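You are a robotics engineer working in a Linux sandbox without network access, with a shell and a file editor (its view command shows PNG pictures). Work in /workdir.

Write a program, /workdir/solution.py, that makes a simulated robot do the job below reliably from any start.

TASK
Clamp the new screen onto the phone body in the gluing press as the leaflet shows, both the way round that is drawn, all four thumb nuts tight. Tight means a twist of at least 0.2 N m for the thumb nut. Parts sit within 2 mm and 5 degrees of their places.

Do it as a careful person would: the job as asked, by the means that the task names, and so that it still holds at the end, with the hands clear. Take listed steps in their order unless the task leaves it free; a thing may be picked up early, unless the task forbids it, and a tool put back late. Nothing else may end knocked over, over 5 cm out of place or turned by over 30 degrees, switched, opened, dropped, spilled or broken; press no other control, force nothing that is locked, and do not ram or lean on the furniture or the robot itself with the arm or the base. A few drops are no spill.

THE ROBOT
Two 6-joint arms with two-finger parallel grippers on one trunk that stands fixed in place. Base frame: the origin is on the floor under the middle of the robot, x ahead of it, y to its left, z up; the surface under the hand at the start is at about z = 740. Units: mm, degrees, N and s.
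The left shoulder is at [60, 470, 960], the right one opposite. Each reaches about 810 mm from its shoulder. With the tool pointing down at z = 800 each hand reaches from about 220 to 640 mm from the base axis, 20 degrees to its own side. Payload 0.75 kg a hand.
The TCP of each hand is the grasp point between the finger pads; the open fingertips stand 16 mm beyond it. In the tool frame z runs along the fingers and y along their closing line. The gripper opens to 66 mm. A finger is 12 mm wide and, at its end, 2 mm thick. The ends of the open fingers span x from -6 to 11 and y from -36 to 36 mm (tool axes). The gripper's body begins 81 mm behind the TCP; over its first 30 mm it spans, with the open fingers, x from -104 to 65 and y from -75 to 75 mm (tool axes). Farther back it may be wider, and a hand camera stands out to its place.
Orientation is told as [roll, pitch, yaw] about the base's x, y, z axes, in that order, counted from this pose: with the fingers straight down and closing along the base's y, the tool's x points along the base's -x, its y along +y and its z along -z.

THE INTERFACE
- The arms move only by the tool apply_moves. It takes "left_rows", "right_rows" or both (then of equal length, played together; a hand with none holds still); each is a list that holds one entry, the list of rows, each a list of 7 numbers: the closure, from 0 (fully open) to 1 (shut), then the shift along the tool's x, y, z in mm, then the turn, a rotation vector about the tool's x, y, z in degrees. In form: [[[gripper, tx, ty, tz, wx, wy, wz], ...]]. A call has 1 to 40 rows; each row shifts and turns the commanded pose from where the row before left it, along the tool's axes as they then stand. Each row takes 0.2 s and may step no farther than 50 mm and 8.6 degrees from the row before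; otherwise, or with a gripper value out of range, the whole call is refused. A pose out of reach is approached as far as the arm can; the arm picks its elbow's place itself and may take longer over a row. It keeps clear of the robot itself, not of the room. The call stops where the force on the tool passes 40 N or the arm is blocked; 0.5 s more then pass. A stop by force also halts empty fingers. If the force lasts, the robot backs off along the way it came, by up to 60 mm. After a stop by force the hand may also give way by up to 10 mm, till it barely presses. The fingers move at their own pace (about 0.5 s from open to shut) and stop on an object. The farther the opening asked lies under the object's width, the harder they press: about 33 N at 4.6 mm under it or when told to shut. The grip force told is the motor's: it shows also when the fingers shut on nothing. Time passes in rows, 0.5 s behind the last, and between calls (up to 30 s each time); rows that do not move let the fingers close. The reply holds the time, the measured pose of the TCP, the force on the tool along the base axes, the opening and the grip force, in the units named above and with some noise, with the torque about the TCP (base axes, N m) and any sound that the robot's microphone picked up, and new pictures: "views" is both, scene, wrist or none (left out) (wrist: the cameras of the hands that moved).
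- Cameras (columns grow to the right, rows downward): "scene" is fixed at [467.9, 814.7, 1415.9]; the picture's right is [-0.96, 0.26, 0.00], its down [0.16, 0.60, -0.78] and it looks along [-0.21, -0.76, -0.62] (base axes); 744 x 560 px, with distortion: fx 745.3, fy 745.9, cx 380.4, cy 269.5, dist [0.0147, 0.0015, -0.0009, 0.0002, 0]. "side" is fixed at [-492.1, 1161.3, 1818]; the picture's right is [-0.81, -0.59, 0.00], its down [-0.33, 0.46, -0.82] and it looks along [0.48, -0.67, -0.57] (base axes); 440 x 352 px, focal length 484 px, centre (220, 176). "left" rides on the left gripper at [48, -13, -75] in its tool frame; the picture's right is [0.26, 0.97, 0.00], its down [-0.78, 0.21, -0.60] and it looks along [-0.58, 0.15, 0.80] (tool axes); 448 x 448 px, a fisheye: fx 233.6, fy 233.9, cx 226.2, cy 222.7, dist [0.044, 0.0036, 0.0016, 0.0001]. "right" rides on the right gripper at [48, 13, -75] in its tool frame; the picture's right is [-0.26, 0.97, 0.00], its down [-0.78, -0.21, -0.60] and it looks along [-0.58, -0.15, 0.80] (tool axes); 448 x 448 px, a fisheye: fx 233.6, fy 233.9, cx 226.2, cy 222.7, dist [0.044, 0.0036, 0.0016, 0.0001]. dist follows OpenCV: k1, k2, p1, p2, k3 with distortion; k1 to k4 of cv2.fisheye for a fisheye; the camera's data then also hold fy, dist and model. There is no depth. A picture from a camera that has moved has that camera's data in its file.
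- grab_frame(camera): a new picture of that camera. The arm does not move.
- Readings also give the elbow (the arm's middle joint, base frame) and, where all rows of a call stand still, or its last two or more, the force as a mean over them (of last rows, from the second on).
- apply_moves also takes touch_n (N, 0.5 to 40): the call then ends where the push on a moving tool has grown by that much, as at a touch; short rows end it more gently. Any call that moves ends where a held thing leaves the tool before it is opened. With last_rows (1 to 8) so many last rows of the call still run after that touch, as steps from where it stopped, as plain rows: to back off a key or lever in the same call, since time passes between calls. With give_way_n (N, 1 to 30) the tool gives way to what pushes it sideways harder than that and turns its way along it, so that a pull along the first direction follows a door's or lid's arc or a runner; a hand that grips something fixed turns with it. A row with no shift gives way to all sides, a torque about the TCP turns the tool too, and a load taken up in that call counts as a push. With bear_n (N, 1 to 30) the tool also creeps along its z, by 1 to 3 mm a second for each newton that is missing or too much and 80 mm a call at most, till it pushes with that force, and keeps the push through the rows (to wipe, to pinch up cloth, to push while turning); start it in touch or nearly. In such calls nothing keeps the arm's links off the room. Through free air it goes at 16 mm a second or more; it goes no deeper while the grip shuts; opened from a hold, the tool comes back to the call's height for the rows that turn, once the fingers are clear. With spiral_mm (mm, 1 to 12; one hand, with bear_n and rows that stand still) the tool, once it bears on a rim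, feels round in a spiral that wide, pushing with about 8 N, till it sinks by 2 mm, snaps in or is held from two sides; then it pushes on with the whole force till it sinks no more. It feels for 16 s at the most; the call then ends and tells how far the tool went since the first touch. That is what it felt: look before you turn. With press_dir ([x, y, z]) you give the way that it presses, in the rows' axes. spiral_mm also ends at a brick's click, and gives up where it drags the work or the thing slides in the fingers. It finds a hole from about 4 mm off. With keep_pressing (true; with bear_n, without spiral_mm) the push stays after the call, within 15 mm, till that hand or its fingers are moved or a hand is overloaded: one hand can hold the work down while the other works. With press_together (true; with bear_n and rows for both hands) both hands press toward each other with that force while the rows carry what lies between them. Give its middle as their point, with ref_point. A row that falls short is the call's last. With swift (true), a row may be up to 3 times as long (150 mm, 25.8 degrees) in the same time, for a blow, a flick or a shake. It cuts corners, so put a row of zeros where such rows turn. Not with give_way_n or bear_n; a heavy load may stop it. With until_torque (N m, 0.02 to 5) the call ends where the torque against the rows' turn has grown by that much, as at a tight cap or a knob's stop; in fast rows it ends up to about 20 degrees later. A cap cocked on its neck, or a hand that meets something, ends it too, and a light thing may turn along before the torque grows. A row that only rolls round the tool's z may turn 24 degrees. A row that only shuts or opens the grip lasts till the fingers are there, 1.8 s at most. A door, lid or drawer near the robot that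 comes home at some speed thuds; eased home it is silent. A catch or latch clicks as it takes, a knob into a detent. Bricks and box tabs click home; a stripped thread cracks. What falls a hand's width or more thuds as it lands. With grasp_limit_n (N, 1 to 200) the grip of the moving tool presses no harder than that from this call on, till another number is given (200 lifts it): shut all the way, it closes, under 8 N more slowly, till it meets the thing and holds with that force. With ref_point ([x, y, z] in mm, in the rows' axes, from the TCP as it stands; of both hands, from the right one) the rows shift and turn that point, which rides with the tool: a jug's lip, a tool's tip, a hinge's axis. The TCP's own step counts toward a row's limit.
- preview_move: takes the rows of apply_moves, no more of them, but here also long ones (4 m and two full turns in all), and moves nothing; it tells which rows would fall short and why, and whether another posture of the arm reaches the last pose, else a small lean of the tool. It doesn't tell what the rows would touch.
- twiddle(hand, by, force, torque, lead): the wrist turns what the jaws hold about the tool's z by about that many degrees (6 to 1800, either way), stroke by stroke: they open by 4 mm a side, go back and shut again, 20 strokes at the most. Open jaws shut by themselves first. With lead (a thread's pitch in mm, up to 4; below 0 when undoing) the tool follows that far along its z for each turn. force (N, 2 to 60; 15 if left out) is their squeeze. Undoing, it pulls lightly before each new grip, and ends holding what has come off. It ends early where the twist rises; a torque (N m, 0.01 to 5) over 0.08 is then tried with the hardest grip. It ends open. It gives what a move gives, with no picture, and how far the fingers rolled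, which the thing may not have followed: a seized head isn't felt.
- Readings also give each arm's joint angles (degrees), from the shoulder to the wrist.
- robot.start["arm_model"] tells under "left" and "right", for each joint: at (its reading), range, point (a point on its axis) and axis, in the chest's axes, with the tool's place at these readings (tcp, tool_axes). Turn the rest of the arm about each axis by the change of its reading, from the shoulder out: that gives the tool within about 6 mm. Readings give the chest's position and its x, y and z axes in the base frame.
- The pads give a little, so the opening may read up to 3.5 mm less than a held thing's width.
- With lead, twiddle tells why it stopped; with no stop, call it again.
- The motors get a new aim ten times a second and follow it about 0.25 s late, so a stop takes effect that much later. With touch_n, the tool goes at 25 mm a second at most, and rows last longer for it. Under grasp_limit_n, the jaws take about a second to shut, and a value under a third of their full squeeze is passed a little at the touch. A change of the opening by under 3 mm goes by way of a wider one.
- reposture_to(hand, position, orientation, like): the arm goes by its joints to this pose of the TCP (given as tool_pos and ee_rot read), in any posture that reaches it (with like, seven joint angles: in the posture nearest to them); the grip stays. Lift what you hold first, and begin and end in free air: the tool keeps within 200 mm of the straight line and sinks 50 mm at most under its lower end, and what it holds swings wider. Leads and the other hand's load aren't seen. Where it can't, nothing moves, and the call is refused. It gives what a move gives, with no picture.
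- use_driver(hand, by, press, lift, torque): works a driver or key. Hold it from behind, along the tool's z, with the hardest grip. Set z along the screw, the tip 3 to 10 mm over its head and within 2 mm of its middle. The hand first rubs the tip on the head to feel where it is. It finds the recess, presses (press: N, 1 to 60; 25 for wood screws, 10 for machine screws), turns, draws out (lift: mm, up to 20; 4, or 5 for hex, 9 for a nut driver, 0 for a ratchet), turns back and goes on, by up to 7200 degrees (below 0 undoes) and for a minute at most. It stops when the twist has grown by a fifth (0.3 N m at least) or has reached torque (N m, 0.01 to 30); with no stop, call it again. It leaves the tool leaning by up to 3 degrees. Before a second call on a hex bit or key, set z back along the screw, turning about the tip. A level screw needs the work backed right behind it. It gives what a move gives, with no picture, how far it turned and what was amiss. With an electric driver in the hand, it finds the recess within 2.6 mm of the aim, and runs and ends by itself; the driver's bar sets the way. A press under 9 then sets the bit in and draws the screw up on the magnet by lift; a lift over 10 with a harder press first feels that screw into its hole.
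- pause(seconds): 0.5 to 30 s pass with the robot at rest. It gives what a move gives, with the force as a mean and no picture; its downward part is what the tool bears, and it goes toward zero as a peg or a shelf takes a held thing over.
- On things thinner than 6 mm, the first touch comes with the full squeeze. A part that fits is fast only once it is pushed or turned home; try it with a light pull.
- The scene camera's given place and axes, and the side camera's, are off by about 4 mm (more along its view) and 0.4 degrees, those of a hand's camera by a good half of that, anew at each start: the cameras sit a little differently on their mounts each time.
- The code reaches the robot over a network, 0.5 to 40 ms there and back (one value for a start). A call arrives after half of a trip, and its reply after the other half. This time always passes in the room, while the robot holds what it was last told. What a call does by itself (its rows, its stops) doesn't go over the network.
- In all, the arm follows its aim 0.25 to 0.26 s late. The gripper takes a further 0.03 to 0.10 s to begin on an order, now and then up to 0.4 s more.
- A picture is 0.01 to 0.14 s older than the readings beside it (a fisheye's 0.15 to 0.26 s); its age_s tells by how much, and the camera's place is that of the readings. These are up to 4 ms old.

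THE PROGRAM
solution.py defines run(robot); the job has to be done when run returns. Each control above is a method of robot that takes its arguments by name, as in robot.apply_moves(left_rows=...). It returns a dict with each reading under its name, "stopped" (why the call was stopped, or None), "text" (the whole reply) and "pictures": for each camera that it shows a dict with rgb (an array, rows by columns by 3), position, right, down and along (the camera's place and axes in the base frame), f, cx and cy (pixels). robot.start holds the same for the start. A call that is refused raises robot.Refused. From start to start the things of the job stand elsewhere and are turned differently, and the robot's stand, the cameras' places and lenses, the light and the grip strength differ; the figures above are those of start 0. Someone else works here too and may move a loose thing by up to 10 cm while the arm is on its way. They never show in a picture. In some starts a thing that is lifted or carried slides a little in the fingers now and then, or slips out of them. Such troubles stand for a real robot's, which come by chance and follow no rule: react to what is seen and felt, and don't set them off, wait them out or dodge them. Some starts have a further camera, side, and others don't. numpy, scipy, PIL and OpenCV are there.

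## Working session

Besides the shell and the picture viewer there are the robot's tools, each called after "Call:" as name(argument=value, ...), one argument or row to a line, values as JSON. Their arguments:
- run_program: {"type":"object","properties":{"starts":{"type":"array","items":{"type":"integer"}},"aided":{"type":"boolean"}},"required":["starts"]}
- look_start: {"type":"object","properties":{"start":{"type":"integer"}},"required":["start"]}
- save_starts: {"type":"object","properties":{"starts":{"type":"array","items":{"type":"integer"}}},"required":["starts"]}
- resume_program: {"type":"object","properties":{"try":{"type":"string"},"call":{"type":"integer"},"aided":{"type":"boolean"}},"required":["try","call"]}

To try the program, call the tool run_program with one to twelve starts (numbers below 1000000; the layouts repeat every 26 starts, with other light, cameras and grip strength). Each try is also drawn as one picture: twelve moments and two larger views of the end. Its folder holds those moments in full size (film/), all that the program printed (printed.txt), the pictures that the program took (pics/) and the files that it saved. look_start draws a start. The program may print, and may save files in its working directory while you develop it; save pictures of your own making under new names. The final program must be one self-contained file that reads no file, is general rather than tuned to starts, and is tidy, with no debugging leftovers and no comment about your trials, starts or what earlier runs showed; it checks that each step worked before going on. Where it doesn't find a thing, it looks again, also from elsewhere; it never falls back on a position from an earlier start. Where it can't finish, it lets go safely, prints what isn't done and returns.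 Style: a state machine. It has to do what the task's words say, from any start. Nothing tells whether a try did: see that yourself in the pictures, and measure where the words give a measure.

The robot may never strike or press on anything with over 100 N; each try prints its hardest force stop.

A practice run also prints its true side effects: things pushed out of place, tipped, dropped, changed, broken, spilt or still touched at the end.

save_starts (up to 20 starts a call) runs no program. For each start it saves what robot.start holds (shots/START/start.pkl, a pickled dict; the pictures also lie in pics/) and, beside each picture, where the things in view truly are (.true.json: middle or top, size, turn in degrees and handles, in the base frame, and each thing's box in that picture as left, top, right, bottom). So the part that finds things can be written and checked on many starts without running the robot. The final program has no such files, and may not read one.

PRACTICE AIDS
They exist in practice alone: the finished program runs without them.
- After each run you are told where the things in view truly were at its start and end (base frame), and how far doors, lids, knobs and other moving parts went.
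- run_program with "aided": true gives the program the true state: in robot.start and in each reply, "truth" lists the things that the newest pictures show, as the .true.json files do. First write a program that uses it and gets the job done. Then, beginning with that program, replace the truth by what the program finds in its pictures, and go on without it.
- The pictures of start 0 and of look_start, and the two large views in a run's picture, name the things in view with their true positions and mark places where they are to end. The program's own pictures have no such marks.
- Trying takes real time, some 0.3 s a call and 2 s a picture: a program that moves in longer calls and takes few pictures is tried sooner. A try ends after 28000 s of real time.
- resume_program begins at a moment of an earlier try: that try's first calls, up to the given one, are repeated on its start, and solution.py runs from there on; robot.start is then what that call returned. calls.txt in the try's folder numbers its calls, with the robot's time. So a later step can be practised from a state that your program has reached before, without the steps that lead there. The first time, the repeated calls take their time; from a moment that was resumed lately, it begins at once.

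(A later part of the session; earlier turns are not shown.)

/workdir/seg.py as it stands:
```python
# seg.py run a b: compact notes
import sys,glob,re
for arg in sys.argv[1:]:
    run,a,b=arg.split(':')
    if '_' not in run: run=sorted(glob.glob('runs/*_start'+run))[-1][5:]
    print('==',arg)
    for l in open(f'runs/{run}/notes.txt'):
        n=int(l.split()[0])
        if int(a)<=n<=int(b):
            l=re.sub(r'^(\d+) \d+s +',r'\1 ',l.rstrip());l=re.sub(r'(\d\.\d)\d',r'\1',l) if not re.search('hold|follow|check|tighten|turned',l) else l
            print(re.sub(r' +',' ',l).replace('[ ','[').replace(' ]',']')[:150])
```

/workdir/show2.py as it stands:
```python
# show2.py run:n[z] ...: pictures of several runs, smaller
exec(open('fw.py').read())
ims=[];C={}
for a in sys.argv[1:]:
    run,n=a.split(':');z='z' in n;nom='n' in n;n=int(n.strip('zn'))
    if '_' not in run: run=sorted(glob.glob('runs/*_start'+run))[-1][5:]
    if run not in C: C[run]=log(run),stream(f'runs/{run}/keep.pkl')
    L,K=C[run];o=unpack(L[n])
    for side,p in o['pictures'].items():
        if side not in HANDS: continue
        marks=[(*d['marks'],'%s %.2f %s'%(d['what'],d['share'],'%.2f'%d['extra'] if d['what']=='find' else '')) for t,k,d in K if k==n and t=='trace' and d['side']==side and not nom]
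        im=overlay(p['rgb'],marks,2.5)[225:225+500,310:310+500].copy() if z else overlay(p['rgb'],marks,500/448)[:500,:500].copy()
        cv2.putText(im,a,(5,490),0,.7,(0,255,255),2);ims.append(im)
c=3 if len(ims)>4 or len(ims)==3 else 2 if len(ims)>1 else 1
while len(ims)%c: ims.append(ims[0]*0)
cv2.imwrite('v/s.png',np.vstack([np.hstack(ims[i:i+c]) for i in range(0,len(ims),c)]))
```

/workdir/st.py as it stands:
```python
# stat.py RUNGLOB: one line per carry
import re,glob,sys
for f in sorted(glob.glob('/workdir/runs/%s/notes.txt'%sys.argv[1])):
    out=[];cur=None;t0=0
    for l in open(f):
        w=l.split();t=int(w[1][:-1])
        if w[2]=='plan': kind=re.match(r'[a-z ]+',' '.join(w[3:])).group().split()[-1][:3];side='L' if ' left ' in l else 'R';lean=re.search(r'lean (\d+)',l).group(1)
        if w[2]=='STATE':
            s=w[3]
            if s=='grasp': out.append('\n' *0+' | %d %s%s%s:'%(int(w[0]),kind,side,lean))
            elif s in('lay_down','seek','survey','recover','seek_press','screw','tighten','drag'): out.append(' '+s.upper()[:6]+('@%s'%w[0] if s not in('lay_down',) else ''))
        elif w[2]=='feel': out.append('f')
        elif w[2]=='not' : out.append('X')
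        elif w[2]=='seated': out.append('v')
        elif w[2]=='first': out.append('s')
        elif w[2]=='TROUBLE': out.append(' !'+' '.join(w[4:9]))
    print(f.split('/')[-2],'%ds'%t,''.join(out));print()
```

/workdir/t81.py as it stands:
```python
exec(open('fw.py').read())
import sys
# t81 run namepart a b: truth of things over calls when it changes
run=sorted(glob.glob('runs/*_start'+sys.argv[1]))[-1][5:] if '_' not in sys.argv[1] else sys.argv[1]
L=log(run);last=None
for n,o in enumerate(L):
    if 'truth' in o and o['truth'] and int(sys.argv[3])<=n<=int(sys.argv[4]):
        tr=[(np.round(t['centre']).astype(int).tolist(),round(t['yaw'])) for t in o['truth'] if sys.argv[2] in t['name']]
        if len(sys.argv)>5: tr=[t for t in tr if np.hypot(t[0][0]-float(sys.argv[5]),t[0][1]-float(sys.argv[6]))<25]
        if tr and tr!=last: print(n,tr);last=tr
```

Call:
run_program(
  starts=[28,29,31,34,39,42,46,47,56,33,36,41],
  aided=true,
)

```text
start 28: the program ran to its end; ended at 1564 s after 1088 calls; force stops 0; side effects: none; picture: runs/021_start28/film.png
truly, at the start (base frame, mm): press base middle [490.0, 118.0, 767.0], turned -97.0 degrees; corner block middle [292.0, -166.0, 753.0], turned -11.0 degrees; nylon washer middle [331.0, -112.0, 755.0], turned -90.0 degrees; corner block middle [421.0, -52.0, 753.0], turned 173.0 degrees; nylon washer middle [397.0, -112.0, 755.0], turned -90.0 degrees; corner block middle [362.0, -32.0, 753.0], turned -9.0 degrees; nylon washer middle [463.0, -112.0, 755.0], turned -90.0 degrees; corner block middle [557.0, -31.0, 753.0], turned -16.0 degrees; nylon washer middle [529.0, -112.0, 755.0], turned -90.0 degrees; silicone pad middle [337.0, 379.0, 755.0], turned 1.0 degrees; silicone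 pad middle [491.0, 381.0, 755.0], turned 1.0 degrees; phone body middle [492.0, 291.0, 757.0], turned -179.0 degrees; new screen middle [338.0, 289.0, 754.0], turned -179.0 degrees; pressure plate middle [333.0, 123.0, 756.0], turned -87.0 degrees; thumb nut middle [446.0, -154.0, 752.0], turned 13.0 degrees; thumb nut middle [498.0, -206.0, 747.0], turned -95.0 degrees
truly, at the end (base frame, mm): press base middle [475.0, 113.0, 767.0], turned -98.0 degrees; corner block middle [455.0, 179.0, 762.0], turned 83.0 degrees; nylon washer middle [520.0, 200.0, 785.0], turned -46.0 degrees; corner block middle [439.0, 55.0, 762.0], turned 172.0 degrees; nylon washer middle [496.0, 17.0, 785.0], turned -62.0 degrees; corner block middle [494.0, 48.0, 762.0], turned -98.0 degrees; nylon washer middle [453.0, 209.0, 785.0], turned -59.0 degrees; corner block middle [511.0, 171.0, 762.0], turned -8.0 degrees; nylon washer middle [429.0, 27.0, 785.0], turned -60.0 degrees; silicone pad middle [475.0, 113.0, 772.0], turned -98.0 degrees; silicone pad middle [475.0, 113.0, 756.0], turned -98.0 degrees; phone body middle [475.0, 113.0, 763.0], turned -98.0 degrees; new screen middle [475.0, 114.0, 768.0], turned -98.0 degrees; pressure plate middle [475.0, 114.0, 791.0], turned -98.0 degrees; thumb nut middle [429.0, 27.0, 794.0], turned 81.0 degrees; thumb nut middle [521.0, 200.0, 794.0], turned 118.0 degrees
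450 618s TROUBLE the thumb nut is not in the fingers
451 618s TROUBLE the right arm was stopped: stopped in row 1 (right hand): the held thing left the tool; the commanded pose is now the measured one
541 776s TROUBLE the right arm was stopped: stopped in row 9 (right hand): the held thing left the tool; the commanded pose is now the measured one
847 1284s TROUBLE the fingers missed the thumb nut
cpu 64 s

start 29: the program ran to its end; ended at 1428 s after 912 calls; force stops 0; side effects: none; picture: runs/021_start29/film.png
truly, at the start (base frame, mm): press base middle [465.0, 22.0, 767.0], turned -87.0 degrees; corner block middle [286.0, -277.0, 753.0], turned 137.0 degrees; nylon washer middle [281.0, -212.0, 755.0], turned -90.0 degrees; corner block middle [441.0, -303.0, 748.0], turned -27.0 degrees; nylon washer middle [347.0, -212.0, 755.0], turned -90.0 degrees; corner block middle [359.0, -300.0, 748.0], turned 57.0 degrees; nylon washer middle [413.0, -212.0, 755.0], turned -90.0 degrees; corner block middle [426.0, -128.0, 753.0], turned -29.0 degrees; nylon washer middle [479.0, -212.0, 755.0], turned -90.0 degrees; silicone pad middle [308.0, 275.0, 755.0], turned 0.0 degrees; silicone pad middle [462.0, 275.0, 755.0], turned 0.0 degrees; phone body middle [462.0, 185.0, 757.0], turned -180.0 degrees; new screen middle [308.0, 185.0, 754.0], turned -180.0 degrees; pressure plate middle [267.0, 12.0, 756.0], turned -88.0 degrees; thumb nut middle [617.0, -313.0, 747.0], turned -114.0 degrees; thumb nut middle [552.0, -288.0, 747.0], turned 148.0 degrees
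truly, at the end (base frame, mm): press base middle [460.0, 22.0, 767.0], turned -88.0 degrees; corner block middle [491.0, -39.0, 762.0], turned -88.0 degrees; nylon washer middle [424.0, 112.0, 785.0], turned -65.0 degrees; corner block middle [430.0, 84.0, 762.0], turned 92.0 degrees; nylon washer middle [491.0, 115.0, 785.0], turned -22.0 degrees; corner block middle [434.0, -41.0, 762.0], turned -178.0 degrees; nylon washer middle [430.0, -71.0, 785.0], turned -65.0 degrees; corner block middle [487.0, 86.0, 762.0], turned 2.0 degrees; nylon washer middle [497.0, -69.0, 785.0], turned -80.0 degrees; silicone pad middle [461.0, 23.0, 772.0], turned 92.0 degrees; silicone pad middle [459.0, 23.0, 756.0], turned -88.0 degrees; phone body middle [460.0, 21.0, 763.0], turned -88.0 degrees; new screen middle [459.0, 23.0, 768.0], turned -88.0 degrees; pressure plate middle [461.0, 21.0, 791.0], turned -88.0 degrees; thumb nut middle [423.0, 113.0, 794.0], turned 24.0 degrees; thumb nut middle [491.0, 115.0, 794.0], turned 129.0 degrees
cpu 95 s

start 31: the program ran to its end; ended at 1937 s after 1330 calls; force stops 0; side effects: none; picture: runs/021_start31/film.png
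truly, at the start (base frame, mm): press base middle [523.0, 61.0, 767.0], turned -88.0 degrees; corner block middle [367.0, -205.0, 753.0], turned -93.0 degrees; nylon washer middle [331.0, -162.0, 755.0], turned -90.0 degrees; corner block middle [383.0, -93.0, 753.0], turned 20.0 degrees; nylon washer middle [397.0, -162.0, 755.0], turned -90.0 degrees; corner block middle [619.0, -222.0, 748.0], turned -100.0 degrees; nylon washer middle [463.0, -162.0, 755.0], turned -90.0 degrees; corner block middle [531.0, -98.0, 753.0], turned -180.0 degrees; nylon washer middle [529.0, -162.0, 755.0], turned -90.0 degrees; silicone pad middle [341.0, 315.0, 755.0], turned 3.0 degrees; silicone pad middle [495.0, 323.0, 755.0], turned 3.0 degrees; phone body middle [499.0, 233.0, 757.0], turned -177.0 degrees; new screen middle [346.0, 225.0, 754.0], turned -177.0 degrees; pressure plate middle [372.0, 61.0, 756.0], turned -99.0 degrees; thumb nut middle [303.0, -233.0, 747.0], turned -168.0 degrees; thumb nut middle [669.0, -214.0, 747.0], turned 42.0 degrees
truly, at the end (base frame, mm): press base middle [517.0, 63.0, 767.0], turned -86.0 degrees; corner block middle [485.0, 123.0, 762.0], turned 94.0 degrees; nylon washer middle [545.0, 157.0, 785.0], turned -51.0 degrees; corner block middle [541.0, 127.0, 762.0], turned 3.0 degrees; nylon washer middle [477.0, 152.0, 785.0], turned 9.0 degrees; corner block middle [549.0, 2.0, 762.0], turned -86.0 degrees; nylon washer middle [488.0, -32.0, 785.0], turned -62.0 degrees; corner block middle [493.0, -1.0, 762.0], turned -176.0 degrees; nylon washer middle [556.0, -27.0, 785.0], turned -80.0 degrees; silicone pad middle [517.0, 62.0, 772.0], turned 93.0 degrees; silicone pad middle [516.0, 63.0, 756.0], turned 93.0 degrees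; phone body middle [518.0, 62.0, 763.0], turned -87.0 degrees; new screen middle [517.0, 62.0, 768.0], turned -86.0 degrees; pressure plate middle [517.0, 62.0, 791.0], turned 93.0 degrees; thumb nut middle [545.0, 157.0, 794.0], turned -13.0 degrees; thumb nut middle [557.0, -27.0, 794.0], turned 75.0 degrees
104 172s TROUBLE the fingers missed the corner block
730 1109s TROUBLE the right arm was stopped: stopped in row 3 (right hand): the held thing left the tool; the commanded pose is now the measured one
cpu 73 s

start 34: the program ran to its end; ended at 1364 s after 863 calls; force stops 0; side effects: none; picture: runs/021_start34/film.png
truly, at the start (base frame, mm): press base middle [438.0, 117.0, 767.0], turned 92.0 degrees; corner block middle [367.0, -162.0, 753.0], turned -70.0 degrees; nylon washer middle [285.0, -101.0, 755.0], turned -93.0 degrees; corner block middle [619.0, -144.0, 748.0], turned 142.0 degrees; nylon washer middle [351.0, -104.0, 755.0], turned -93.0 degrees; corner block middle [391.0, -64.0, 753.0], turned -167.0 degrees; nylon washer middle [416.0, -107.0, 755.0], turned -93.0 degrees; corner block middle [496.0, -35.0, 753.0], turned -33.0 degrees; nylon washer middle [482.0, -110.0, 755.0], turned -93.0 degrees; silicone pad middle [296.0, 376.0, 755.0], turned -1.0 degrees; silicone pad middle [450.0, 373.0, 755.0], turned -1.0 degrees; phone body middle [449.0, 283.0, 757.0], turned 179.0 degrees; new screen middle [295.0, 286.0, 754.0], turned 179.0 degrees; pressure plate middle [303.0, 120.0, 756.0], turned -90.0 degrees; thumb nut middle [264.0, -204.0, 747.0], turned 13.0 degrees; thumb nut middle [437.0, -69.0, 752.0], turned -180.0 degrees
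truly, at the end (base frame, mm): press base middle [429.0, 116.0, 767.0], turned 91.0 degrees; corner block middle [399.0, 178.0, 762.0], turned 91.0 degrees; nylon washer middle [393.0, 208.0, 785.0], turned -54.0 degrees; corner block middle [401.0, 53.0, 762.0], turned -179.0 degrees; nylon washer middle [460.0, 208.0, 785.0], turned 114.0 degrees; corner block middle [455.0, 179.0, 762.0], turned 1.0 degrees; nylon washer middle [396.0, 23.0, 785.0], turned -96.0 degrees; corner block middle [458.0, 54.0, 762.0], turned -89.0 degrees; nylon washer middle [464.0, 25.0, 785.0], turned -68.0 degrees; silicone pad middle [429.0, 116.0, 772.0], turned -89.0 degrees; silicone pad middle [428.0, 117.0, 756.0], turned -89.0 degrees; phone body middle [428.0, 117.0, 763.0], turned 91.0 degrees; new screen middle [428.0, 115.0, 768.0], turned 91.0 degrees; pressure plate middle [430.0, 117.0, 791.0], turned -89.0 degrees; thumb nut middle [465.0, 24.0, 794.0], turned -82.0 degrees; thumb nut middle [461.0, 208.0, 794.0], turned 21.0 degrees
cpu 68 s

start 39: the program ran to its end; ended at 520 s after 276 calls; force stops 0; side effects: none; picture: runs/021_start39/film.png
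truly, at the start (base frame, mm): press base middle [463.0, 121.0, 767.0], turned -94.0 degrees; corner block middle [270.0, -193.0, 748.0], turned -136.0 degrees; nylon washer middle [281.0, -112.0, 755.0], turned -90.0 degrees; corner block middle [310.0, -68.0, 753.0], turned 107.0 degrees; nylon washer middle [347.0, -112.0, 755.0], turned -90.0 degrees; corner block middle [396.0, -32.0, 753.0], turned -33.0 degrees; nylon washer middle [413.0, -112.0, 755.0], turned -90.0 degrees; corner block middle [463.0, -58.0, 753.0], turned 64.0 degrees; nylon washer middle [479.0, -112.0, 755.0], turned -90.0 degrees; silicone pad middle [308.0, 375.0, 755.0], turned 0.0 degrees; silicone pad middle [462.0, 375.0, 755.0], turned 0.0 degrees; phone body middle [462.0, 285.0, 757.0], turned -180.0 degrees; new screen middle [308.0, 285.0, 754.0], turned -180.0 degrees; pressure plate middle [300.0, 102.0, 756.0], turned -87.0 degrees; thumb nut middle [431.0, -165.0, 752.0], turned -39.0 degrees; thumb nut middle [349.0, -204.0, 747.0], turned -87.0 degrees
truly, at the end (base frame, mm): press base middle [463.0, 121.0, 767.0], turned -94.0 degrees; corner block middle [430.0, 61.0, 762.0], turned 176.0 degrees; nylon washer middle [281.0, -111.0, 755.0], turned -90.0 degrees; corner block middle [439.0, 185.0, 762.0], turned 86.0 degrees; nylon washer middle [347.0, -111.0, 755.0], turned -90.0 degrees; corner block middle [486.0, 57.0, 762.0], turned -95.0 degrees; nylon washer middle [413.0, -111.0, 755.0], turned -90.0 degrees; corner block middle [496.0, 181.0, 762.0], turned -4.0 degrees; nylon washer middle [479.0, -112.0, 755.0], turned -90.0 degrees; silicone pad middle [377.0, 186.0, 747.0], turned -94.0 degrees; silicone pad middle [462.0, 122.0, 756.0], turned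 -94.0 degrees; phone body middle [463.0, 122.0, 763.0], turned -94.0 degrees; new screen middle [463.0, 121.0, 768.0], turned -94.0 degrees; pressure plate middle [300.0, 102.0, 756.0], turned -87.0 degrees; thumb nut middle [431.0, -164.0, 752.0], turned -39.0 degrees; thumb nut middle [349.0, -204.0, 747.0], turned -87.0 degrees
219 356s TROUBLE the left arm was stopped: stopped in row 15 (left hand): the held thing left the tool; the commanded pose is now the measured one
240 384s TROUBLE the fingers missed the silicone pad
243 394s TROUBLE the silicone pad is out of reach
256 447s TROUBLE the silicone pad is out of reach
Not done: 1 x silicone pad
Not done: 1 x pressure plate
Not done: 4 x washer
Not done: 4 x thumb nut
cpu 111 s

start 42: the program ran to its end; ended at 1354 s after 846 calls; force stops 0; side effects: none; picture: runs/021_start42/film.png
truly, at the start (base frame, mm): press base middle [457.0, 18.0, 767.0], turned -93.0 degrees; corner block middle [296.0, -162.0, 753.0], turned 115.0 degrees; nylon washer middle [281.0, -212.0, 755.0], turned -90.0 degrees; corner block middle [359.0, -146.0, 753.0], turned -4.0 degrees; nylon washer middle [347.0, -212.0, 755.0], turned -90.0 degrees; corner block middle [410.0, -131.0, 753.0], turned 39.0 degrees; nylon washer middle [413.0, -212.0, 755.0], turned -90.0 degrees; corner block middle [482.0, -260.0, 753.0], turned -86.0 degrees; nylon washer middle [479.0, -212.0, 755.0], turned -90.0 degrees; silicone pad middle [309.0, 272.0, 755.0], turned -1.0 degrees; silicone pad middle [463.0, 271.0, 755.0], turned -1.0 degrees; phone body middle [462.0, 181.0, 757.0], turned 179.0 degrees; new screen middle [308.0, 182.0, 754.0], turned 179.0 degrees; pressure plate middle [300.0, 4.0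, 756.0], turned -85.0 degrees; thumb nut middle [376.0, -298.0, 747.0], turned -6.0 degrees; thumb nut middle [565.0, -248.0, 747.0], turned 5.0 degrees
truly, at the end (base frame, mm): press base middle [443.0, 18.0, 767.0], turned -90.0 degrees; corner block middle [415.0, -44.0, 762.0], turned 180.0 degrees; corner block middle [415.0, 80.0, 762.0], turned 90.0 degrees; nylon washer middle [409.0, -73.0, 785.0], turned -85.0 degrees; corner block middle [472.0, 80.0, 762.0], turned 0.0 degrees; nylon washer middle [410.0, 110.0, 785.0], turned -25.0 degrees; corner block middle [472.0, -44.0, 762.0], turned -90.0 degrees; nylon washer middle [477.0, 110.0, 785.0], turned -8.0 degrees; silicone pad middle [444.0, 17.0, 772.0], turned 90.0 degrees; silicone pad middle [443.0, 19.0, 756.0], turned -90.0 degrees; phone body middle [444.0, 17.0, 763.0], turned -90.0 degrees; new screen middle [442.0, 19.0, 768.0], turned -90.0 degrees; pressure plate middle [442.0, 19.0, 791.0], turned -90.0 degrees; thumb nut middle [410.0, 110.0, 794.0], turned -178.0 degrees; thumb nut middle [478.0, 110.0, 794.0], turned -32.0 degrees; work rest middle [385.0, -415.0, 750.0], turned -90.0 degrees
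cpu 66 s

start 46: the program ran to its end; ended at 1434 s after 932 calls; force stops 1, the hardest at 40 N; side effects: none; picture: runs/021_start46/film.png
truly, at the start (base frame, mm): press base middle [492.0, -36.0, 767.0], turned -89.0 degrees; corner block middle [385.0, -311.0, 753.0], turned 172.0 degrees; nylon washer middle [331.0, -262.0, 755.0], turned -90.0 degrees; corner block middle [537.0, -354.0, 748.0], turned 163.0 degrees; nylon washer middle [397.0, -262.0, 755.0], turned -90.0 degrees; corner block middle [298.0, -183.0, 753.0], turned 0.0 degrees; nylon washer middle [463.0, -262.0, 755.0], turned -90.0 degrees; corner block middle [412.0, -185.0, 753.0], turned -93.0 degrees; nylon washer middle [529.0, -262.0, 755.0], turned -90.0 degrees; silicone pad middle [366.0, 225.0, 755.0], turned -3.0 degrees; silicone pad middle [520.0, 218.0, 755.0], turned -3.0 degrees; phone body middle [516.0, 128.0, 757.0], turned 177.0 degrees; new screen middle [362.0, 135.0, 754.0], turned 177.0 degrees; pressure plate middle [323.0, -34.0, 756.0], turned -91.0 degrees; thumb nut middle [336.0, -302.0, 752.0], turned -118.0 degrees; thumb nut middle [451.0, -349.0, 747.0], turned 44.0 degrees
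truly, at the end (base frame, mm): press base middle [484.0, -38.0, 767.0], turned -89.0 degrees; corner block middle [455.0, 23.0, 762.0], turned 91.0 degrees; nylon washer middle [521.0, -129.0, 785.0], turned -170.0 degrees; corner block middle [457.0, -101.0, 762.0], turned -179.0 degrees; nylon washer middle [517.0, 54.0, 785.0], turned -21.0 degrees; corner block middle [512.0, 24.0, 762.0], turned 1.0 degrees; nylon washer middle [452.0, -130.0, 785.0], turned -67.0 degrees; corner block middle [514.0, -100.0, 762.0], turned -89.0 degrees; nylon washer middle [449.0, 53.0, 785.0], turned -67.0 degrees; silicone pad middle [484.0, -38.0, 756.0], turned 92.0 degrees; silicone pad middle [485.0, -38.0, 772.0], turned -89.0 degrees; phone body middle [484.0, -38.0, 763.0], turned -89.0 degrees; new screen middle [483.0, -39.0, 768.0], turned -89.0 degrees; pressure plate middle [485.0, -39.0, 791.0], turned -89.0 degrees; thumb nut middle [452.0, -130.0, 794.0], turned 45.0 degrees; thumb nut middle [520.0, -129.0, 794.0], turned -133.0 degrees
576 864s TROUBLE the left arm was stopped: stopped in row 2 (left hand): the force on the tool passed its limit at 40 N (the readings are from after the stop); the commanded pose is now the measured one
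748 1139s TROUBLE the right arm was stopped: out of reach
cpu 63 s

start 47: the program ran to its end; ended at 1387 s after 869 calls; force stops 0; side effects: none; picture: runs/021_start47/film.png
truly, at the start (base frame, mm): press base middle [434.0, 59.0, 767.0], turned -93.0 degrees; corner block middle [280.0, -99.0, 753.0], turned -90.0 degrees; nylon washer middle [281.0, -162.0, 755.0], turned -90.0 degrees; corner block middle [410.0, -228.0, 753.0], turned 15.0 degrees; nylon washer middle [347.0, -162.0, 755.0], turned -90.0 degrees; corner block middle [414.0, -101.0, 753.0], turned 90.0 degrees; nylon washer middle [413.0, -162.0, 755.0], turned -90.0 degrees; corner block middle [583.0, -249.0, 748.0], turned -91.0 degrees; nylon washer middle [479.0, -162.0, 755.0], turned -90.0 degrees; silicone pad middle [306.0, 335.0, 755.0], turned -2.0 degrees; silicone pad middle [460.0, 329.0, 755.0], turned -2.0 degrees; phone body middle [457.0, 239.0, 757.0], turned 178.0 degrees; new screen middle [303.0, 245.0, 754.0], turned 178.0 degrees; pressure plate middle [277.0, 74.0, 756.0], turned -92.0 degrees; thumb nut middle [468.0, -231.0, 750.0], turned -124.0 degrees; thumb nut middle [270.0, -213.0, 752.0], turned 167.0 degrees
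truly, at the end (base frame, mm): press base middle [424.0, 59.0, 767.0], turned -93.0 degrees; corner block middle [399.0, 123.0, 762.0], turned 87.0 degrees; nylon washer middle [463.0, 150.0, 785.0], turned -4.0 degrees; corner block middle [393.0, -2.0, 762.0], turned 177.0 degrees; nylon washer middle [395.0, 152.0, 785.0], turned -72.0 degrees; corner block middle [450.0, -5.0, 762.0], turned -93.0 degrees; nylon washer middle [386.0, -32.0, 785.0], turned -117.0 degrees; corner block middle [456.0, 120.0, 762.0], turned -2.0 degrees; nylon washer middle [454.0, -35.0, 785.0], turned -72.0 degrees; silicone pad middle [425.0, 59.0, 772.0], turned -93.0 degrees; silicone pad middle [424.0, 59.0, 756.0], turned -93.0 degrees; phone body middle [425.0, 58.0, 763.0], turned -93.0 degrees; new screen middle [425.0, 58.0, 768.0], turned -93.0 degrees; pressure plate middle [425.0, 58.0, 791.0], turned 87.0 degrees; thumb nut middle [454.0, -35.0, 794.0], turned 116.0 degrees; thumb nut middle [395.0, 152.0, 794.0], turned 9.0 degrees
203 329s TROUBLE the pressure plate is not in the fingers
204 329s TROUBLE the left arm was stopped: stopped in row 1 (left hand): the held thing left the tool; the commanded pose is now the measured one
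305 474s TROUBLE the fingers missed the washer
cpu 76 s

start 56: the program ran to its end; ended at 1460 s after 955 calls; force stops 0; side effects: none; picture: runs/021_start56/film.png
truly, at the start (base frame, mm): press base middle [500.0, 19.0, 767.0], turned -72.0 degrees; corner block middle [309.0, -254.0, 753.0], turned 26.0 degrees; nylon washer middle [331.0, -212.0, 755.0], turned -90.0 degrees; corner block middle [451.0, -153.0, 753.0], turned 160.0 degrees; nylon washer middle [397.0, -212.0, 755.0], turned -90.0 degrees; corner block middle [618.0, -307.0, 748.0], turned -62.0 degrees; nylon washer middle [463.0, -212.0, 755.0], turned -90.0 degrees; corner block middle [631.0, -247.0, 748.0], turned 178.0 degrees; nylon washer middle [529.0, -212.0, 755.0], turned -90.0 degrees; silicone pad middle [358.0, 275.0, 755.0], turned 0.0 degrees; silicone pad middle [512.0, 275.0, 755.0], turned 0.0 degrees; phone body middle [512.0, 185.0, 757.0], turned -180.0 degrees; new screen middle [358.0, 185.0, 754.0], turned -180.0 degrees; pressure plate middle [334.0, 31.0, 756.0], turned -92.0 degrees; thumb nut middle [379.0, -257.0, 752.0], turned 90.0 degrees; thumb nut middle [474.0, -291.0, 747.0], turned -58.0 degrees
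truly, at the end (base frame, mm): press base middle [495.0, 18.0, 767.0], turned -73.0 degrees; corner block middle [503.0, 86.0, 762.0], turned 17.0 degrees; nylon washer middle [434.0, 95.0, 785.0], turned -21.0 degrees; corner block middle [486.0, -50.0, 762.0], turned -162.0 degrees; nylon washer middle [499.0, 116.0, 785.0], turned -21.0 degrees; corner block middle [540.0, -33.0, 762.0], turned -73.0 degrees; nylon washer middle [490.0, -81.0, 785.0], turned -75.0 degrees; corner block middle [449.0, 69.0, 762.0], turned 107.0 degrees; nylon washer middle [555.0, -60.0, 785.0], turned -80.0 degrees; silicone pad middle [495.0, 18.0, 772.0], turned 108.0 degrees; silicone pad middle [495.0, 18.0, 756.0], turned -72.0 degrees; phone body middle [494.0, 18.0, 763.0], turned -73.0 degrees; new screen middle [494.0, 19.0, 768.0], turned -73.0 degrees; pressure plate middle [494.0, 18.0, 791.0], turned -72.0 degrees; thumb nut middle [500.0, 116.0, 794.0], turned -46.0 degrees; thumb nut middle [490.0, -80.0, 794.0], turned 84.0 degrees
cpu 64 s

start 33: the program ran to its end; ended at 1485 s after 993 calls; force stops 0; side effects: none; picture: runs/021_start33/film.png
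truly, at the start (base frame, mm): press base middle [508.0, 125.0, 767.0], turned -84.0 degrees; corner block middle [478.0, -210.0, 748.0], turned -171.0 degrees; nylon washer middle [331.0, -112.0, 755.0], turned -90.0 degrees; corner block middle [338.0, -46.0, 753.0], turned -27.0 degrees; nylon washer middle [397.0, -112.0, 755.0], turned -90.0 degrees; corner block middle [575.0, -144.0, 752.0], turned -4.0 degrees; nylon washer middle [463.0, -112.0, 755.0], turned -90.0 degrees; corner block middle [654.0, -217.0, 748.0], turned -37.0 degrees; nylon washer middle [529.0, -112.0, 755.0], turned -90.0 degrees; silicone pad middle [339.0, 377.0, 755.0], turned 2.0 degrees; silicone pad middle [493.0, 382.0, 755.0], turned 2.0 degrees; phone body middle [496.0, 292.0, 757.0], turned -178.0 degrees; new screen middle [342.0, 287.0, 754.0], turned -178.0 degrees; pressure plate middle [351.0, 98.0, 756.0], turned -92.0 degrees; thumb nut middle [407.0, -70.0, 752.0], turned 30.0 degrees; thumb nut middle [316.0, -201.0, 747.0], turned -135.0 degrees
truly, at the end (base frame, mm): press base middle [492.0, 128.0, 767.0], turned -89.0 degrees; corner block middle [464.0, 66.0, 762.0], turned -179.0 degrees; nylon washer middle [456.0, 219.0, 785.0], turned -23.0 degrees; corner block middle [521.0, 67.0, 762.0], turned -90.0 degrees; nylon washer middle [528.0, 37.0, 785.0], turned -66.0 degrees; corner block middle [462.0, 190.0, 762.0], turned 91.0 degrees; nylon washer middle [524.0, 220.0, 785.0], turned -7.0 degrees; corner block middle [519.0, 191.0, 762.0], turned 1.0 degrees; nylon washer middle [459.0, 36.0, 785.0], turned -66.0 degrees; silicone pad middle [492.0, 128.0, 772.0], turned -90.0 degrees; silicone pad middle [492.0, 129.0, 756.0], turned -89.0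 degrees; phone body middle [491.0, 129.0, 763.0], turned -89.0 degrees; new screen middle [491.0, 128.0, 768.0], turned -89.0 degrees; pressure plate middle [492.0, 127.0, 791.0], turned -89.0 degrees; thumb nut middle [527.0, 37.0, 794.0], turned 83.0 degrees; thumb nut middle [524.0, 221.0, 794.0], turned 77.0 degrees
cpu 71 s

start 36: the program ran to its end; ended at 1492 s after 958 calls; force stops 0; side effects: none; picture: runs/021_start36/film.png
truly, at the start (base frame, mm): press base middle [505.0, 15.0, 767.0], turned -90.0 degrees; corner block middle [406.0, -298.0, 748.0], turned 174.0 degrees; nylon washer middle [331.0, -212.0, 755.0], turned -90.0 degrees; corner block middle [298.0, -301.0, 748.0], turned -115.0 degrees; nylon washer middle [397.0, -212.0, 755.0], turned -90.0 degrees; corner block middle [661.0, -239.0, 748.0], turned 141.0 degrees; nylon washer middle [463.0, -212.0, 755.0], turned -90.0 degrees; corner block middle [502.0, -121.0, 753.0], turned 99.0 degrees; nylon washer middle [529.0, -212.0, 755.0], turned -90.0 degrees; silicone pad middle [353.0, 284.0, 755.0], turned -4.0 degrees; silicone pad middle [507.0, 273.0, 755.0], turned -4.0 degrees; phone body middle [501.0, 183.0, 757.0], turned 176.0 degrees; new screen middle [347.0, 194.0, 754.0], turned 176.0 degrees; pressure plate middle [336.0, 10.0, 756.0], turned -95.0 degrees; thumb nut middle [356.0, -289.0, 747.0], turned -93.0 degrees; thumb nut middle [721.0, -242.0, 747.0], turned -172.0 degrees
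truly, at the end (base frame, mm): press base middle [500.0, 15.0, 767.0], turned -91.0 degrees; corner block middle [527.0, -48.0, 762.0], turned -91.0 degrees; nylon washer middle [464.0, -76.0, 785.0], turned -116.0 degrees; corner block middle [471.0, -47.0, 762.0], turned 179.0 degrees; nylon washer middle [535.0, 107.0, 785.0], turned -55.0 degrees; corner block middle [529.0, 77.0, 762.0], turned -1.0 degrees; nylon washer middle [466.0, 107.0, 785.0], turned -38.0 degrees; corner block middle [473.0, 78.0, 762.0], turned 89.0 degrees; nylon washer middle [532.0, -78.0, 785.0], turned -84.0 degrees; silicone pad middle [501.0, 14.0, 756.0], turned 89.0 degrees; silicone pad middle [500.0, 15.0, 772.0], turned -92.0 degrees; phone body middle [500.0, 16.0, 763.0], turned -91.0 degrees; new screen middle [500.0, 14.0, 768.0], turned -91.0 degrees; pressure plate middle [501.0, 16.0, 791.0], turned -91.0 degrees; thumb nut middle [465.0, -77.0, 794.0], turned 92.0 degrees; thumb nut middle [467.0, 107.0, 794.0], turned -115.0 degrees
123 215s TROUBLE the right arm was stopped: stopped in row 2 (right hand): the held thing left the tool; the commanded pose is now the measured one
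219 378s TROUBLE the left arm was stopped: stopped in row 9 (left hand): the held thing left the tool; the commanded pose is now the measured one
cpu 79 s

start 41: the program ran to its end; ended at 1661 s after 1146 calls; force stops 0; side effects: none; picture: runs/021_start41/film.png
truly, at the start (base frame, mm): press base middle [500.0, -23.0, 767.0], turned -88.0 degrees; corner block middle [372.0, -195.0, 753.0], turned -18.0 degrees; nylon washer middle [331.0, -262.0, 755.0], turned -90.0 degrees; corner block middle [384.0, -301.0, 753.0], turned -97.0 degrees; nylon washer middle [397.0, -262.0, 755.0], turned -90.0 degrees; corner block middle [449.0, -213.0, 753.0], turned 56.0 degrees; nylon washer middle [463.0, -262.0, 755.0], turned -90.0 degrees; corner block middle [542.0, -177.0, 753.0], turned -102.0 degrees; nylon washer middle [529.0, -262.0, 755.0], turned -90.0 degrees; silicone pad middle [366.0, 234.0, 755.0], turned -1.0 degrees; silicone pad middle [520.0, 233.0, 755.0], turned -1.0 degrees; phone body middle [519.0, 143.0, 757.0], turned 179.0 degrees; new screen middle [365.0, 144.0, 754.0], turned 179.0 degrees; pressure plate middle [342.0, -38.0, 756.0], turned -92.0 degrees; thumb nut middle [646.0, -326.0, 747.0], turned -1.0 degrees; thumb nut middle [305.0, -203.0, 752.0], turned 169.0 degrees
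truly, at the end (base frame, mm): press base middle [485.0, -24.0, 767.0], turned -87.0 degrees; corner block middle [510.0, 40.0, 762.0], turned 3.0 degrees; nylon washer middle [455.0, -117.0, 785.0], turned -64.0 degrees; corner block middle [453.0, 37.0, 762.0], turned 93.0 degrees; nylon washer middle [513.0, 69.0, 785.0], turned -23.0 degrees; corner block middle [460.0, -87.0, 762.0], turned -177.0 degrees; nylon washer middle [523.0, -113.0, 785.0], turned -79.0 degrees; corner block middle [516.0, -84.0, 762.0], turned -87.0 degrees; nylon washer middle [445.0, 66.0, 785.0], turned -6.0 degrees; silicone pad middle [485.0, -24.0, 756.0], turned 93.0 degrees; silicone pad middle [484.0, -23.0, 772.0], turned -87.0 degrees; phone body middle [485.0, -24.0, 763.0], turned -87.0 degrees; new screen middle [484.0, -23.0, 768.0], turned -87.0 degrees; pressure plate middle [484.0, -24.0, 791.0], turned -87.0 degrees; thumb nut middle [523.0, -114.0, 794.0], turned 110.0 degrees; thumb nut middle [446.0, 66.0, 794.0], turned -32.0 degrees
138 207s TROUBLE the silicone pad is not where it was
502 658s TROUBLE the fingers missed the washer
567 754s TROUBLE the right arm was stopped: stopped in row 21 (right hand): the held thing left the tool; the commanded pose is now the measured one
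699 1009s TROUBLE the thumb nut is not where it was
cpu 77 s
```

```bash
cd /workdir && python st.py '021*' | cut -c1-800 | grep -v '^$'; python seg.py 39:217:276 | grep -v "lower\|follow press" | head -60
```

```text
021_start28 1559s  SURVEY@2 | 13 bloL14:v | 33 bloL14:fv | 74 bloR7: LAY_DO | 93 bloL0:fv | 119 bloR27: LAY_DO | 136 bloL0:ffv | 160 padL0:fv | 185 bodL0:v | 209 scrL0:XXv | 250 padL7:v | 269 plaL0:v | 290 wasR14: LAY_DO | 313 wasL0:v | 344 wasR14:v | 370 wasL14:v | 399 wasL27:fv | 442 nutR14: !thumb nut is not in RECOVE@450 !right arm was stopped: stopped RECOVE@451 SEEK@455 | 457 nutR14:sXsv SCREW@485 | 531 nutR7: LAY_DO !right arm was stopped: stopped RECOVE@541 SEEK@545 | 549 nutR7: LAY_DO | 567 nutL0:sv SCREW@590 | 641 nutR7: LAY_DO | 661 nutL0:sv SCREW@687 | 737 nutR27:sv SCREW@756 !fingers missed the thumb nut RECOVE@847 SCREW@849 TIGHTE@922 TIGHTE@947 TIGHTE@965 TIGHTE@983 TIGHTE@1000 TIGHTE@1028 TIGHTE@1050 TIGHTE@1063
021_start29 1419s  SURVEY@2 | 12 bloR0:v | 33 bloR27:Xfv | 69 bloL33:v | 99 bloR21:fv | 124 padL7:v | 146 bodL7:v | 178 scrL7:v | 198 padL7:XXXXXXXv SURVEY@276 | 286 plaL7:ffv | 319 wasR0: LAY_DO | 339 wasL0:v | 371 wasR0:v | 393 wasR7:v | 416 wasR0: LAY_DO | 436 wasL0:v | 462 nutR0:sv SCREW@484 | 520 nutR0: LAY_DO | 537 nutL0:sv SCREW@557 | 595 nutR7:sv SCREW@613 SCREW@625 | 673 nutR21: LAY_DO | 693 nutL0:sv SCREW@713 TIGHTE@749 TIGHTE@777 TIGHTE@801 TIGHTE@821 TIGHTE@843 TIGHTE@856 TIGHTE@880 TIGHTE@897
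021_start31 1932s  SURVEY@2 | 13 bloL21:v | 42 bloR21:fffffXffffv | 90 bloR0: !fingers missed the corner block RECOVE@104 | 107 bloR0: LAY_DO | 126 bloL0:v | 149 bloR33:fffv | 179 padL14:v | 205 bodL14:v | 232 scrL14:XXv | 269 padL14:Xv | 297 plaL14:v | 322 wasR14:v | 346 wasR21:Xv | 372 wasR0: LAY_DO | 391 wasL7:v | 417 wasR0: LAY_DO | 435 wasL0:v | 464 nutR14:sv SCREW@481 | 602 nutR0: LAY_DO | 620 nutL7:sv SCREW@644 | 720 nutR0: LAY_DO !right arm was stopped: stopped RECOVE@730 SEEK@734 | 736 nutR0: LAY_DO | 756 nutL0:sv SCREW@779 | 819 nutR27:XsXsXsXsv SCREW@879 TIGHTE@1127 TIGHTE@1151 TIGHTE@1188 TIGHTE@1213 TIGHTE@1232 TIGHTE@1267 TIGHTE@1281 TIGHTE@1309
021_start33 1480s  SURVEY@2 | 13 bloL21:v | 35 bloR0: LAY_DO | 52 bloL0:v | 77 bloR21: LAY_DO | 101 bloL0:v | 130 bloR27: LAY_DO | 155 bloL0:ffv | 182 padL0:fv | 214 bodL0:v | 235 scrL0:v | 255 padL0:v | 277 plaL0:Xv | 305 wasL21: LAY_DO | 325 wasL0:v | 356 wasR21:fv | 393 wasR0: LAY_DO | 414 wasL0:fv | 443 wasL27:v | 472 nutL21:sv SCREW@494 | 636 nutR21:sv SCREW@655 | 702 nutR0: LAY_DO | 720 nutL0:sv SCREW@743 SEEK@780 | 782 nutR69: LAY_DO | 800 nutL21:sv SCREW@823 TIGHTE@863 TIGHTE@875 TIGHTE@904 TIGHTE@918 TIGHTE@934 TIGHTE@945 TIGHTE@956 TIGHTE@972
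021_start34 1358s  SURVEY@2 | 12 bloR21:v | 37 bloL14:v SEEK@55 | 58 bloR0: LAY_DO | 76 bloL0:v | 100 bloR7: LAY_DO | 123 bloL0:ffv | 151 padL0:v | 178 bodL0:v | 202 scrL7:v | 221 padL7:XXXv | 261 plaL0:fv | 286 wasR7:v | 311 wasL7:v | 347 wasR21:v | 380 wasL14:fv | 406 nutL7:sv SCREW@427 SEEK@465 SEEK@467 | 469 nutR7:Xsv SCREW@493 SCREW@513 | 545 nutL21:sv SCREW@568 | 607 nutR21:Xsv SCREW@629 TIGHTE@708 TIGHTE@735 TIGHTE@752 TIGHTE@767 TIGHTE@786 TIGHTE@810 TIGHTE@830 TIGHTE@848
021_start36 1483s  SURVEY@2 | 12 bloR14: LAY_DO | 34 bloL0:v | 65 bloR7:v | 87 bloR21:v | 113 bloR21: LAY_DO !right arm was stopped: stopped RECOVE@123 SEEK@127 SEEK@130 | 134 bloL14:v | 154 padL21:fv | 181 bodL21:v | 211 scrL21: !left arm was stopped: stopped RECOVE@219 SEEK@223 | 225 scrL21:v | 247 padL21:v | 267 plaL21:v | 287 wasR0: LAY_DO | 306 wasL7:v | 332 wasR0:v | 358 wasR14:v | 380 wasR0: LAY_DO | 399 wasL7:v | 428 nutR0: LAY_DO | 448 nutL7:sv SCREW@466 | 518 nutR0:sv SCREW@539 | 582 nutR14:sv SCREW@603 | 730 nutR39:sv SCREW@754 TIGHTE@806 TIGHTE@826 TIGHTE@845 TIGHTE@866 TIGHTE@884 TIGHTE@903 TIGHTE@916 TIGHTE@942
021_start39 515s  SURVEY@2 | 13 bloL7:v | 35 bloL7:v | 57 bloR21:v | 82 bloL27:v | 107 padL0:v SEEK@129 | 131 bodL0:v SURVEY@160 | 170 scrL7:XXv | 208 padL7: !left arm was stopped: stopped RECOVE@219 SEEK@223 | 225 padL0: !fingers missed the silicone pad RECOVE@240 !silicone pad is out of RECOVE@243 SURVEY@245 !silicone pad is out of RECOVE@256 SURVEY@258 SURVEY@266 SURVEY@275
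021_start41 1653s  SURVEY@2 | 12 bloR0:v | 47 bloR7:v | 70 bloR21:v | 92 bloR0: LAY_DO | 114 bloL21:v | 137 padL27: !silicone pad is not where RECOVE@138 | 141 padL27:Xv | 168 bodL0: LAY_DO | 186 bodL27:v | 207 scrL27:v | 226 padL21:XXXXXXXX LAY_DO | 313 padL21:v | 334 plaR21:v | 364 wasR0: LAY_DO | 385 wasL14:fv | 424 wasR0:fv | 452 wasR7:v | 476 wasR27: LAY_DO | 491 wasL0: !fingers missed the washer RECOVE@502 | 505 wasL0:Xv | 542 nutR7:sXsX !right arm was stopped: stopped RECOVE@567 SCREW@572 | 633 nutR7:sv SCREW@654 | 698 nutR27: !thumb nut is not where RECOVE@699 | 702 nutR0: LAY_DO | 722 nutL0:sv SCREW@745 | 792 nutR0: LAY_DO | 811 nutL7:sXsXsv SCREW@843 TIGHTE@952 TIGHTE@975 TIGHTE@1015 TIGHTE@1045 TIGHTE@1072 TIGHTE@1091 TIGHTE@1104 TIGHTE@1129
021_start42 1347s  SURVEY@2 | 12 bloR0:v | 32 bloR7:fv | 55 bloR27:v | 76 bloR0: LAY_DO | 102 bloL7:v | 126 padL7:v | 148 bodL7:v | 168 scrL7:v | 188 padL7:XXXXv | 245 plaL14:v | 267 wasR0:Xv | 305 wasR7:v | 328 wasR7: LAY_DO | 346 wasL0:v | 371 wasR7: LAY_DO | 389 wasL0:v | 415 nutR0:sv SCREW@437 | 472 nutR7:sv SCREW@490 | 528 nutR7: LAY_DO | 545 nutL7:sv SCREW@570 | 608 nutR21: LAY_DO | 628 nutL0:sv SCREW@650 TIGHTE@686 TIGHTE@710 TIGHTE@728 TIGHTE@744 TIGHTE@773 TIGHTE@789 TIGHTE@804 TIGHTE@815
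021_start46 1426s  SURVEY@2 | 12 bloR0:v | 40 bloR7:v | 62 bloR14:v | 88 bloL33:v | 119 padL27:v | 138 bodL0: LAY_DO | 154 bodL27:v | 183 scrL27:Xv | 210 padL21:Xv | 239 plaR14:fv | 263 wasR0:fv | 293 wasR0: LAY_DO | 312 wasL14:v | 338 wasR0:fv | 361 wasR21:fv | 392 nutR0:sv SCREW@416 | 467 nutR0:sv SCREW@491 | 539 nutR7: LAY_DO | 562 nutL14:X !left arm was stopped: stopped RECOVE@576sv SCREW@592 | 730 nutR27: !right arm was stopped: out RECOVE@748sv SCREW@766 TIGHTE@815 TIGHTE@827 TIGHTE@854 TIGHTE@867 TIGHTE@882 TIGHTE@895 TIGHTE@907 TIGHTE@919
021_start47 1378s  SURVEY@2 | 12 bloR0:v | 34 bloL7:v | 57 bloR14:v | 76 bloR0: LAY_DO | 92 bloL0:v | 115 padL0:v | 137 bodL0:v | 158 scrL0:v | 178 padL7:v | 195 plaL0: !pressure plate is not in RECOVE@203 !left arm was stopped: stopped RECOVE@204 SEEK@208 | 210 plaL0:v | 235 wasR0: LAY_DO | 252 wasL0:v | 282 wasR0: !fingers missed the washer RECOVE@305 | 308 wasR0:v | 333 wasR7:Xv | 374 wasL27:v | 408 nutR0: LAY_DO | 428 nutL0:sv SCREW@451 | 501 nutR0: LAY_DO | 520 nutL0:sv SCREW@552 | 591 nutR0:sv SCREW@613 | 660 nutR14:sv SCREW@680 TIGHTE@725 TIGHTE@750 TIGHTE@765 TIGHTE@778 TIGHTE@792 TIGHTE@815 TIGHTE@835 TIGHTE@853
021_start56 1452s  SURVEY@2 | 12 bloR14:v | 35 bloR0: LAY_DO | 56 bloL7:v | 81 bloR14: LAY_DO | 101 bloL7:fv | 127 bloR21:v | 153 padL21:fv | 179 bodL14:v | 202 scrL14:v | 221 padL14:XXv | 260 plaL21:v | 283 wasR7:v | 309 wasR21:v | 335 wasR0: LAY_DO | 356 wasL0:v | 385 wasR0: LAY_DO | 404 wasL0:fv | 436 nutR0: LAY_DO | 455 nutL0:sv SCREW@476 | 521 nutR7:sv SCREW@540 | 593 nutR21:sv SCREW@612 | 751 nutR7: LAY_DO | 769 nutL0:sv SCREW@791 TIGHTE@834 TIGHTE@849 TIGHTE@864 TIGHTE@883 TIGHTE@897 TIGHTE@909 TIGHTE@921 TIGHTE@940
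== 39:217:276
217 gripped 56.8 [-0.9 0.7 -0.5 -0.1 0.4 -0.2]
218 hold silicone pad 0.97 130 [0.98 0.11 2.11 -0.32 0.48 -0.34]
218 overhang 1.0
218 STATE insert
219 stopped stopped in row 15 (left hand): the held thing left the tool; the commanded pose is now the measured one
219 TROUBLE the left arm was stopped: stopped in row 15 (left hand): the held thing left the tool; the commanded pose is now the measured one
219 STATE recover
223 STATE seek
224 STATE choose
224 plan silicone pad [402.5 191.6 757.4] left cost 8.5 lean 0 width 58 place [0. 0.]
224 STATE approach
225 found off by [2.4 -0.8 0.1] lean 37
225 plan silicone pad [404.9 190.7 757.5] left cost 8.0 lean 0 width 58 place [0. 0.]
225 STATE grasp
226 follow silicone pad 0.88 91 [0.19 -0.08 -0.19 -0.76 0.24 -0.02]
227 aim 0 [2.8 -3.6 0. -0.9 -0.7 -0.1] height 8.2
228 aim 1 [1.7 -1.3 0. -0.0 -0.5 0.1] height 6.8
229 aim 2 [0.4 -0.7 0. 0.2 -0.0 0.1] height 8.0
233 aim 0 [1.6 -1.6 0. -0.4 -0.4 0.4] height 6.6
234 aim 1 [0.3 -1.5 0. -0.0 -0.0 -0.0] height 8.9
235 aim 2 [0.1 -1.4 0. -0.0 0. 0.1] height 9.3
236 aim 3 [-0.0 0.2 0. 0.2 0.1 0.6] height 9.5
240 gripped 4.3 [2.3 3.5 -2.3 0.3 -0.9 0.8]
240 TROUBLE the fingers missed the silicone pad
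240 STATE recover
242 STATE choose
242 plan silicone pad [404.6 190.9 757.2] left cost 9.5 lean 0 width 58 place [0. 0.]
242 STATE approach
243 found off by [-30.2 0.4 -14.2] lean 1
243 plan silicone pad [374.3 191.4 743.] left cost 1000.0 lean 0 width 58 place [0. 0.]
243 TROUBLE the silicone pad is out of reach
243 STATE recover
245 STATE choose
245 plan silicone pad [374.3 191.4 743.] left cost 1000.0 lean 0 width 58 place [0. 0.]
245 STATE survey
254 loose [('e pad', [363.0, 207.0, 783.0], 1.7), ('plate', [299.0, 105.0, 739.0], 1.5), ('asher', [349.0, -106.0, 752.0], 1.6), ('asher', [416.0, -10
254 STATE choose
254 plan silicone pad [363.3 207.3 782.5] left cost 0.8 lean 7 width 58 place [0. 0.]
254 STATE approach
256 found off by [11.1 -15.3 -43.3] lean 0
256 plan silicone pad [374.5 192.0 739.2] left cost 1000.0 lean 0 width 58 place [0. 0.]
256 TROUBLE the silicone pad is out of reach
256 STATE recover
258 STATE choose
258 plan silicone pad [374.5 192.0 739.2] left cost 1000.0 lean 0 width 58 place [0. 0.]
258 STATE survey
266 loose [('e pad', [373.0, 192.0, 749.0], 1.7), ('plate', [298.0, 106.0, 740.0], 1.4), ('asher', [416.0, -105.0, 752.0], 1.6), ('asher', [483.0, -10
266 STATE choose
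266 plan silicone pad [372.7 191.7 749.] left cost 1000.0 lean 0 width 58 place [0. 0.]
266 STATE survey
275 loose [('e pad', [374.0, 191.0, 749.0], 1.7), ('plate', [299.0, 105.0, 740.0], 1.5), ('asher', [283.0, -105.0, 751.0], 1.6), ('asher', [349.0, -10
275 STATE choose
275 plan silicone pad [374.3 190.8 749.] left cost 1000.0 lean 0 width 58 place [0. 0.]
275 STATE survey
275 STATE finish
```

```bash
cd /workdir && python t81.py 39 pad 215 276 | cut -c1-150 | tail; python show2.py 39:223 39:224 39:225 39:243 39:247n 39:256
```

```text
233 [([365, 183, 763], -83), ([462, 122, 756], -94)]
234 [([368, 182, 763], -81), ([462, 122, 756], -94)]
235 [([369, 182, 763], -81), ([462, 122, 756], -94)]
236 [([369, 182, 763], -80), ([462, 122, 756], -94)]
237 [([368, 182, 762], -80), ([462, 122, 756], -94)]
239 [([367, 182, 762], -80), ([462, 122, 756], -94)]
240 [([394, 188, 766], -94), ([462, 122, 756], -94)]
241 [([391, 188, 763], -94), ([462, 122, 756], -94)]
242 [([405, 184, 769], -94), ([462, 122, 756], -94)]
243 [([377, 186, 747], -94), ([462, 122, 756], -94)]
```

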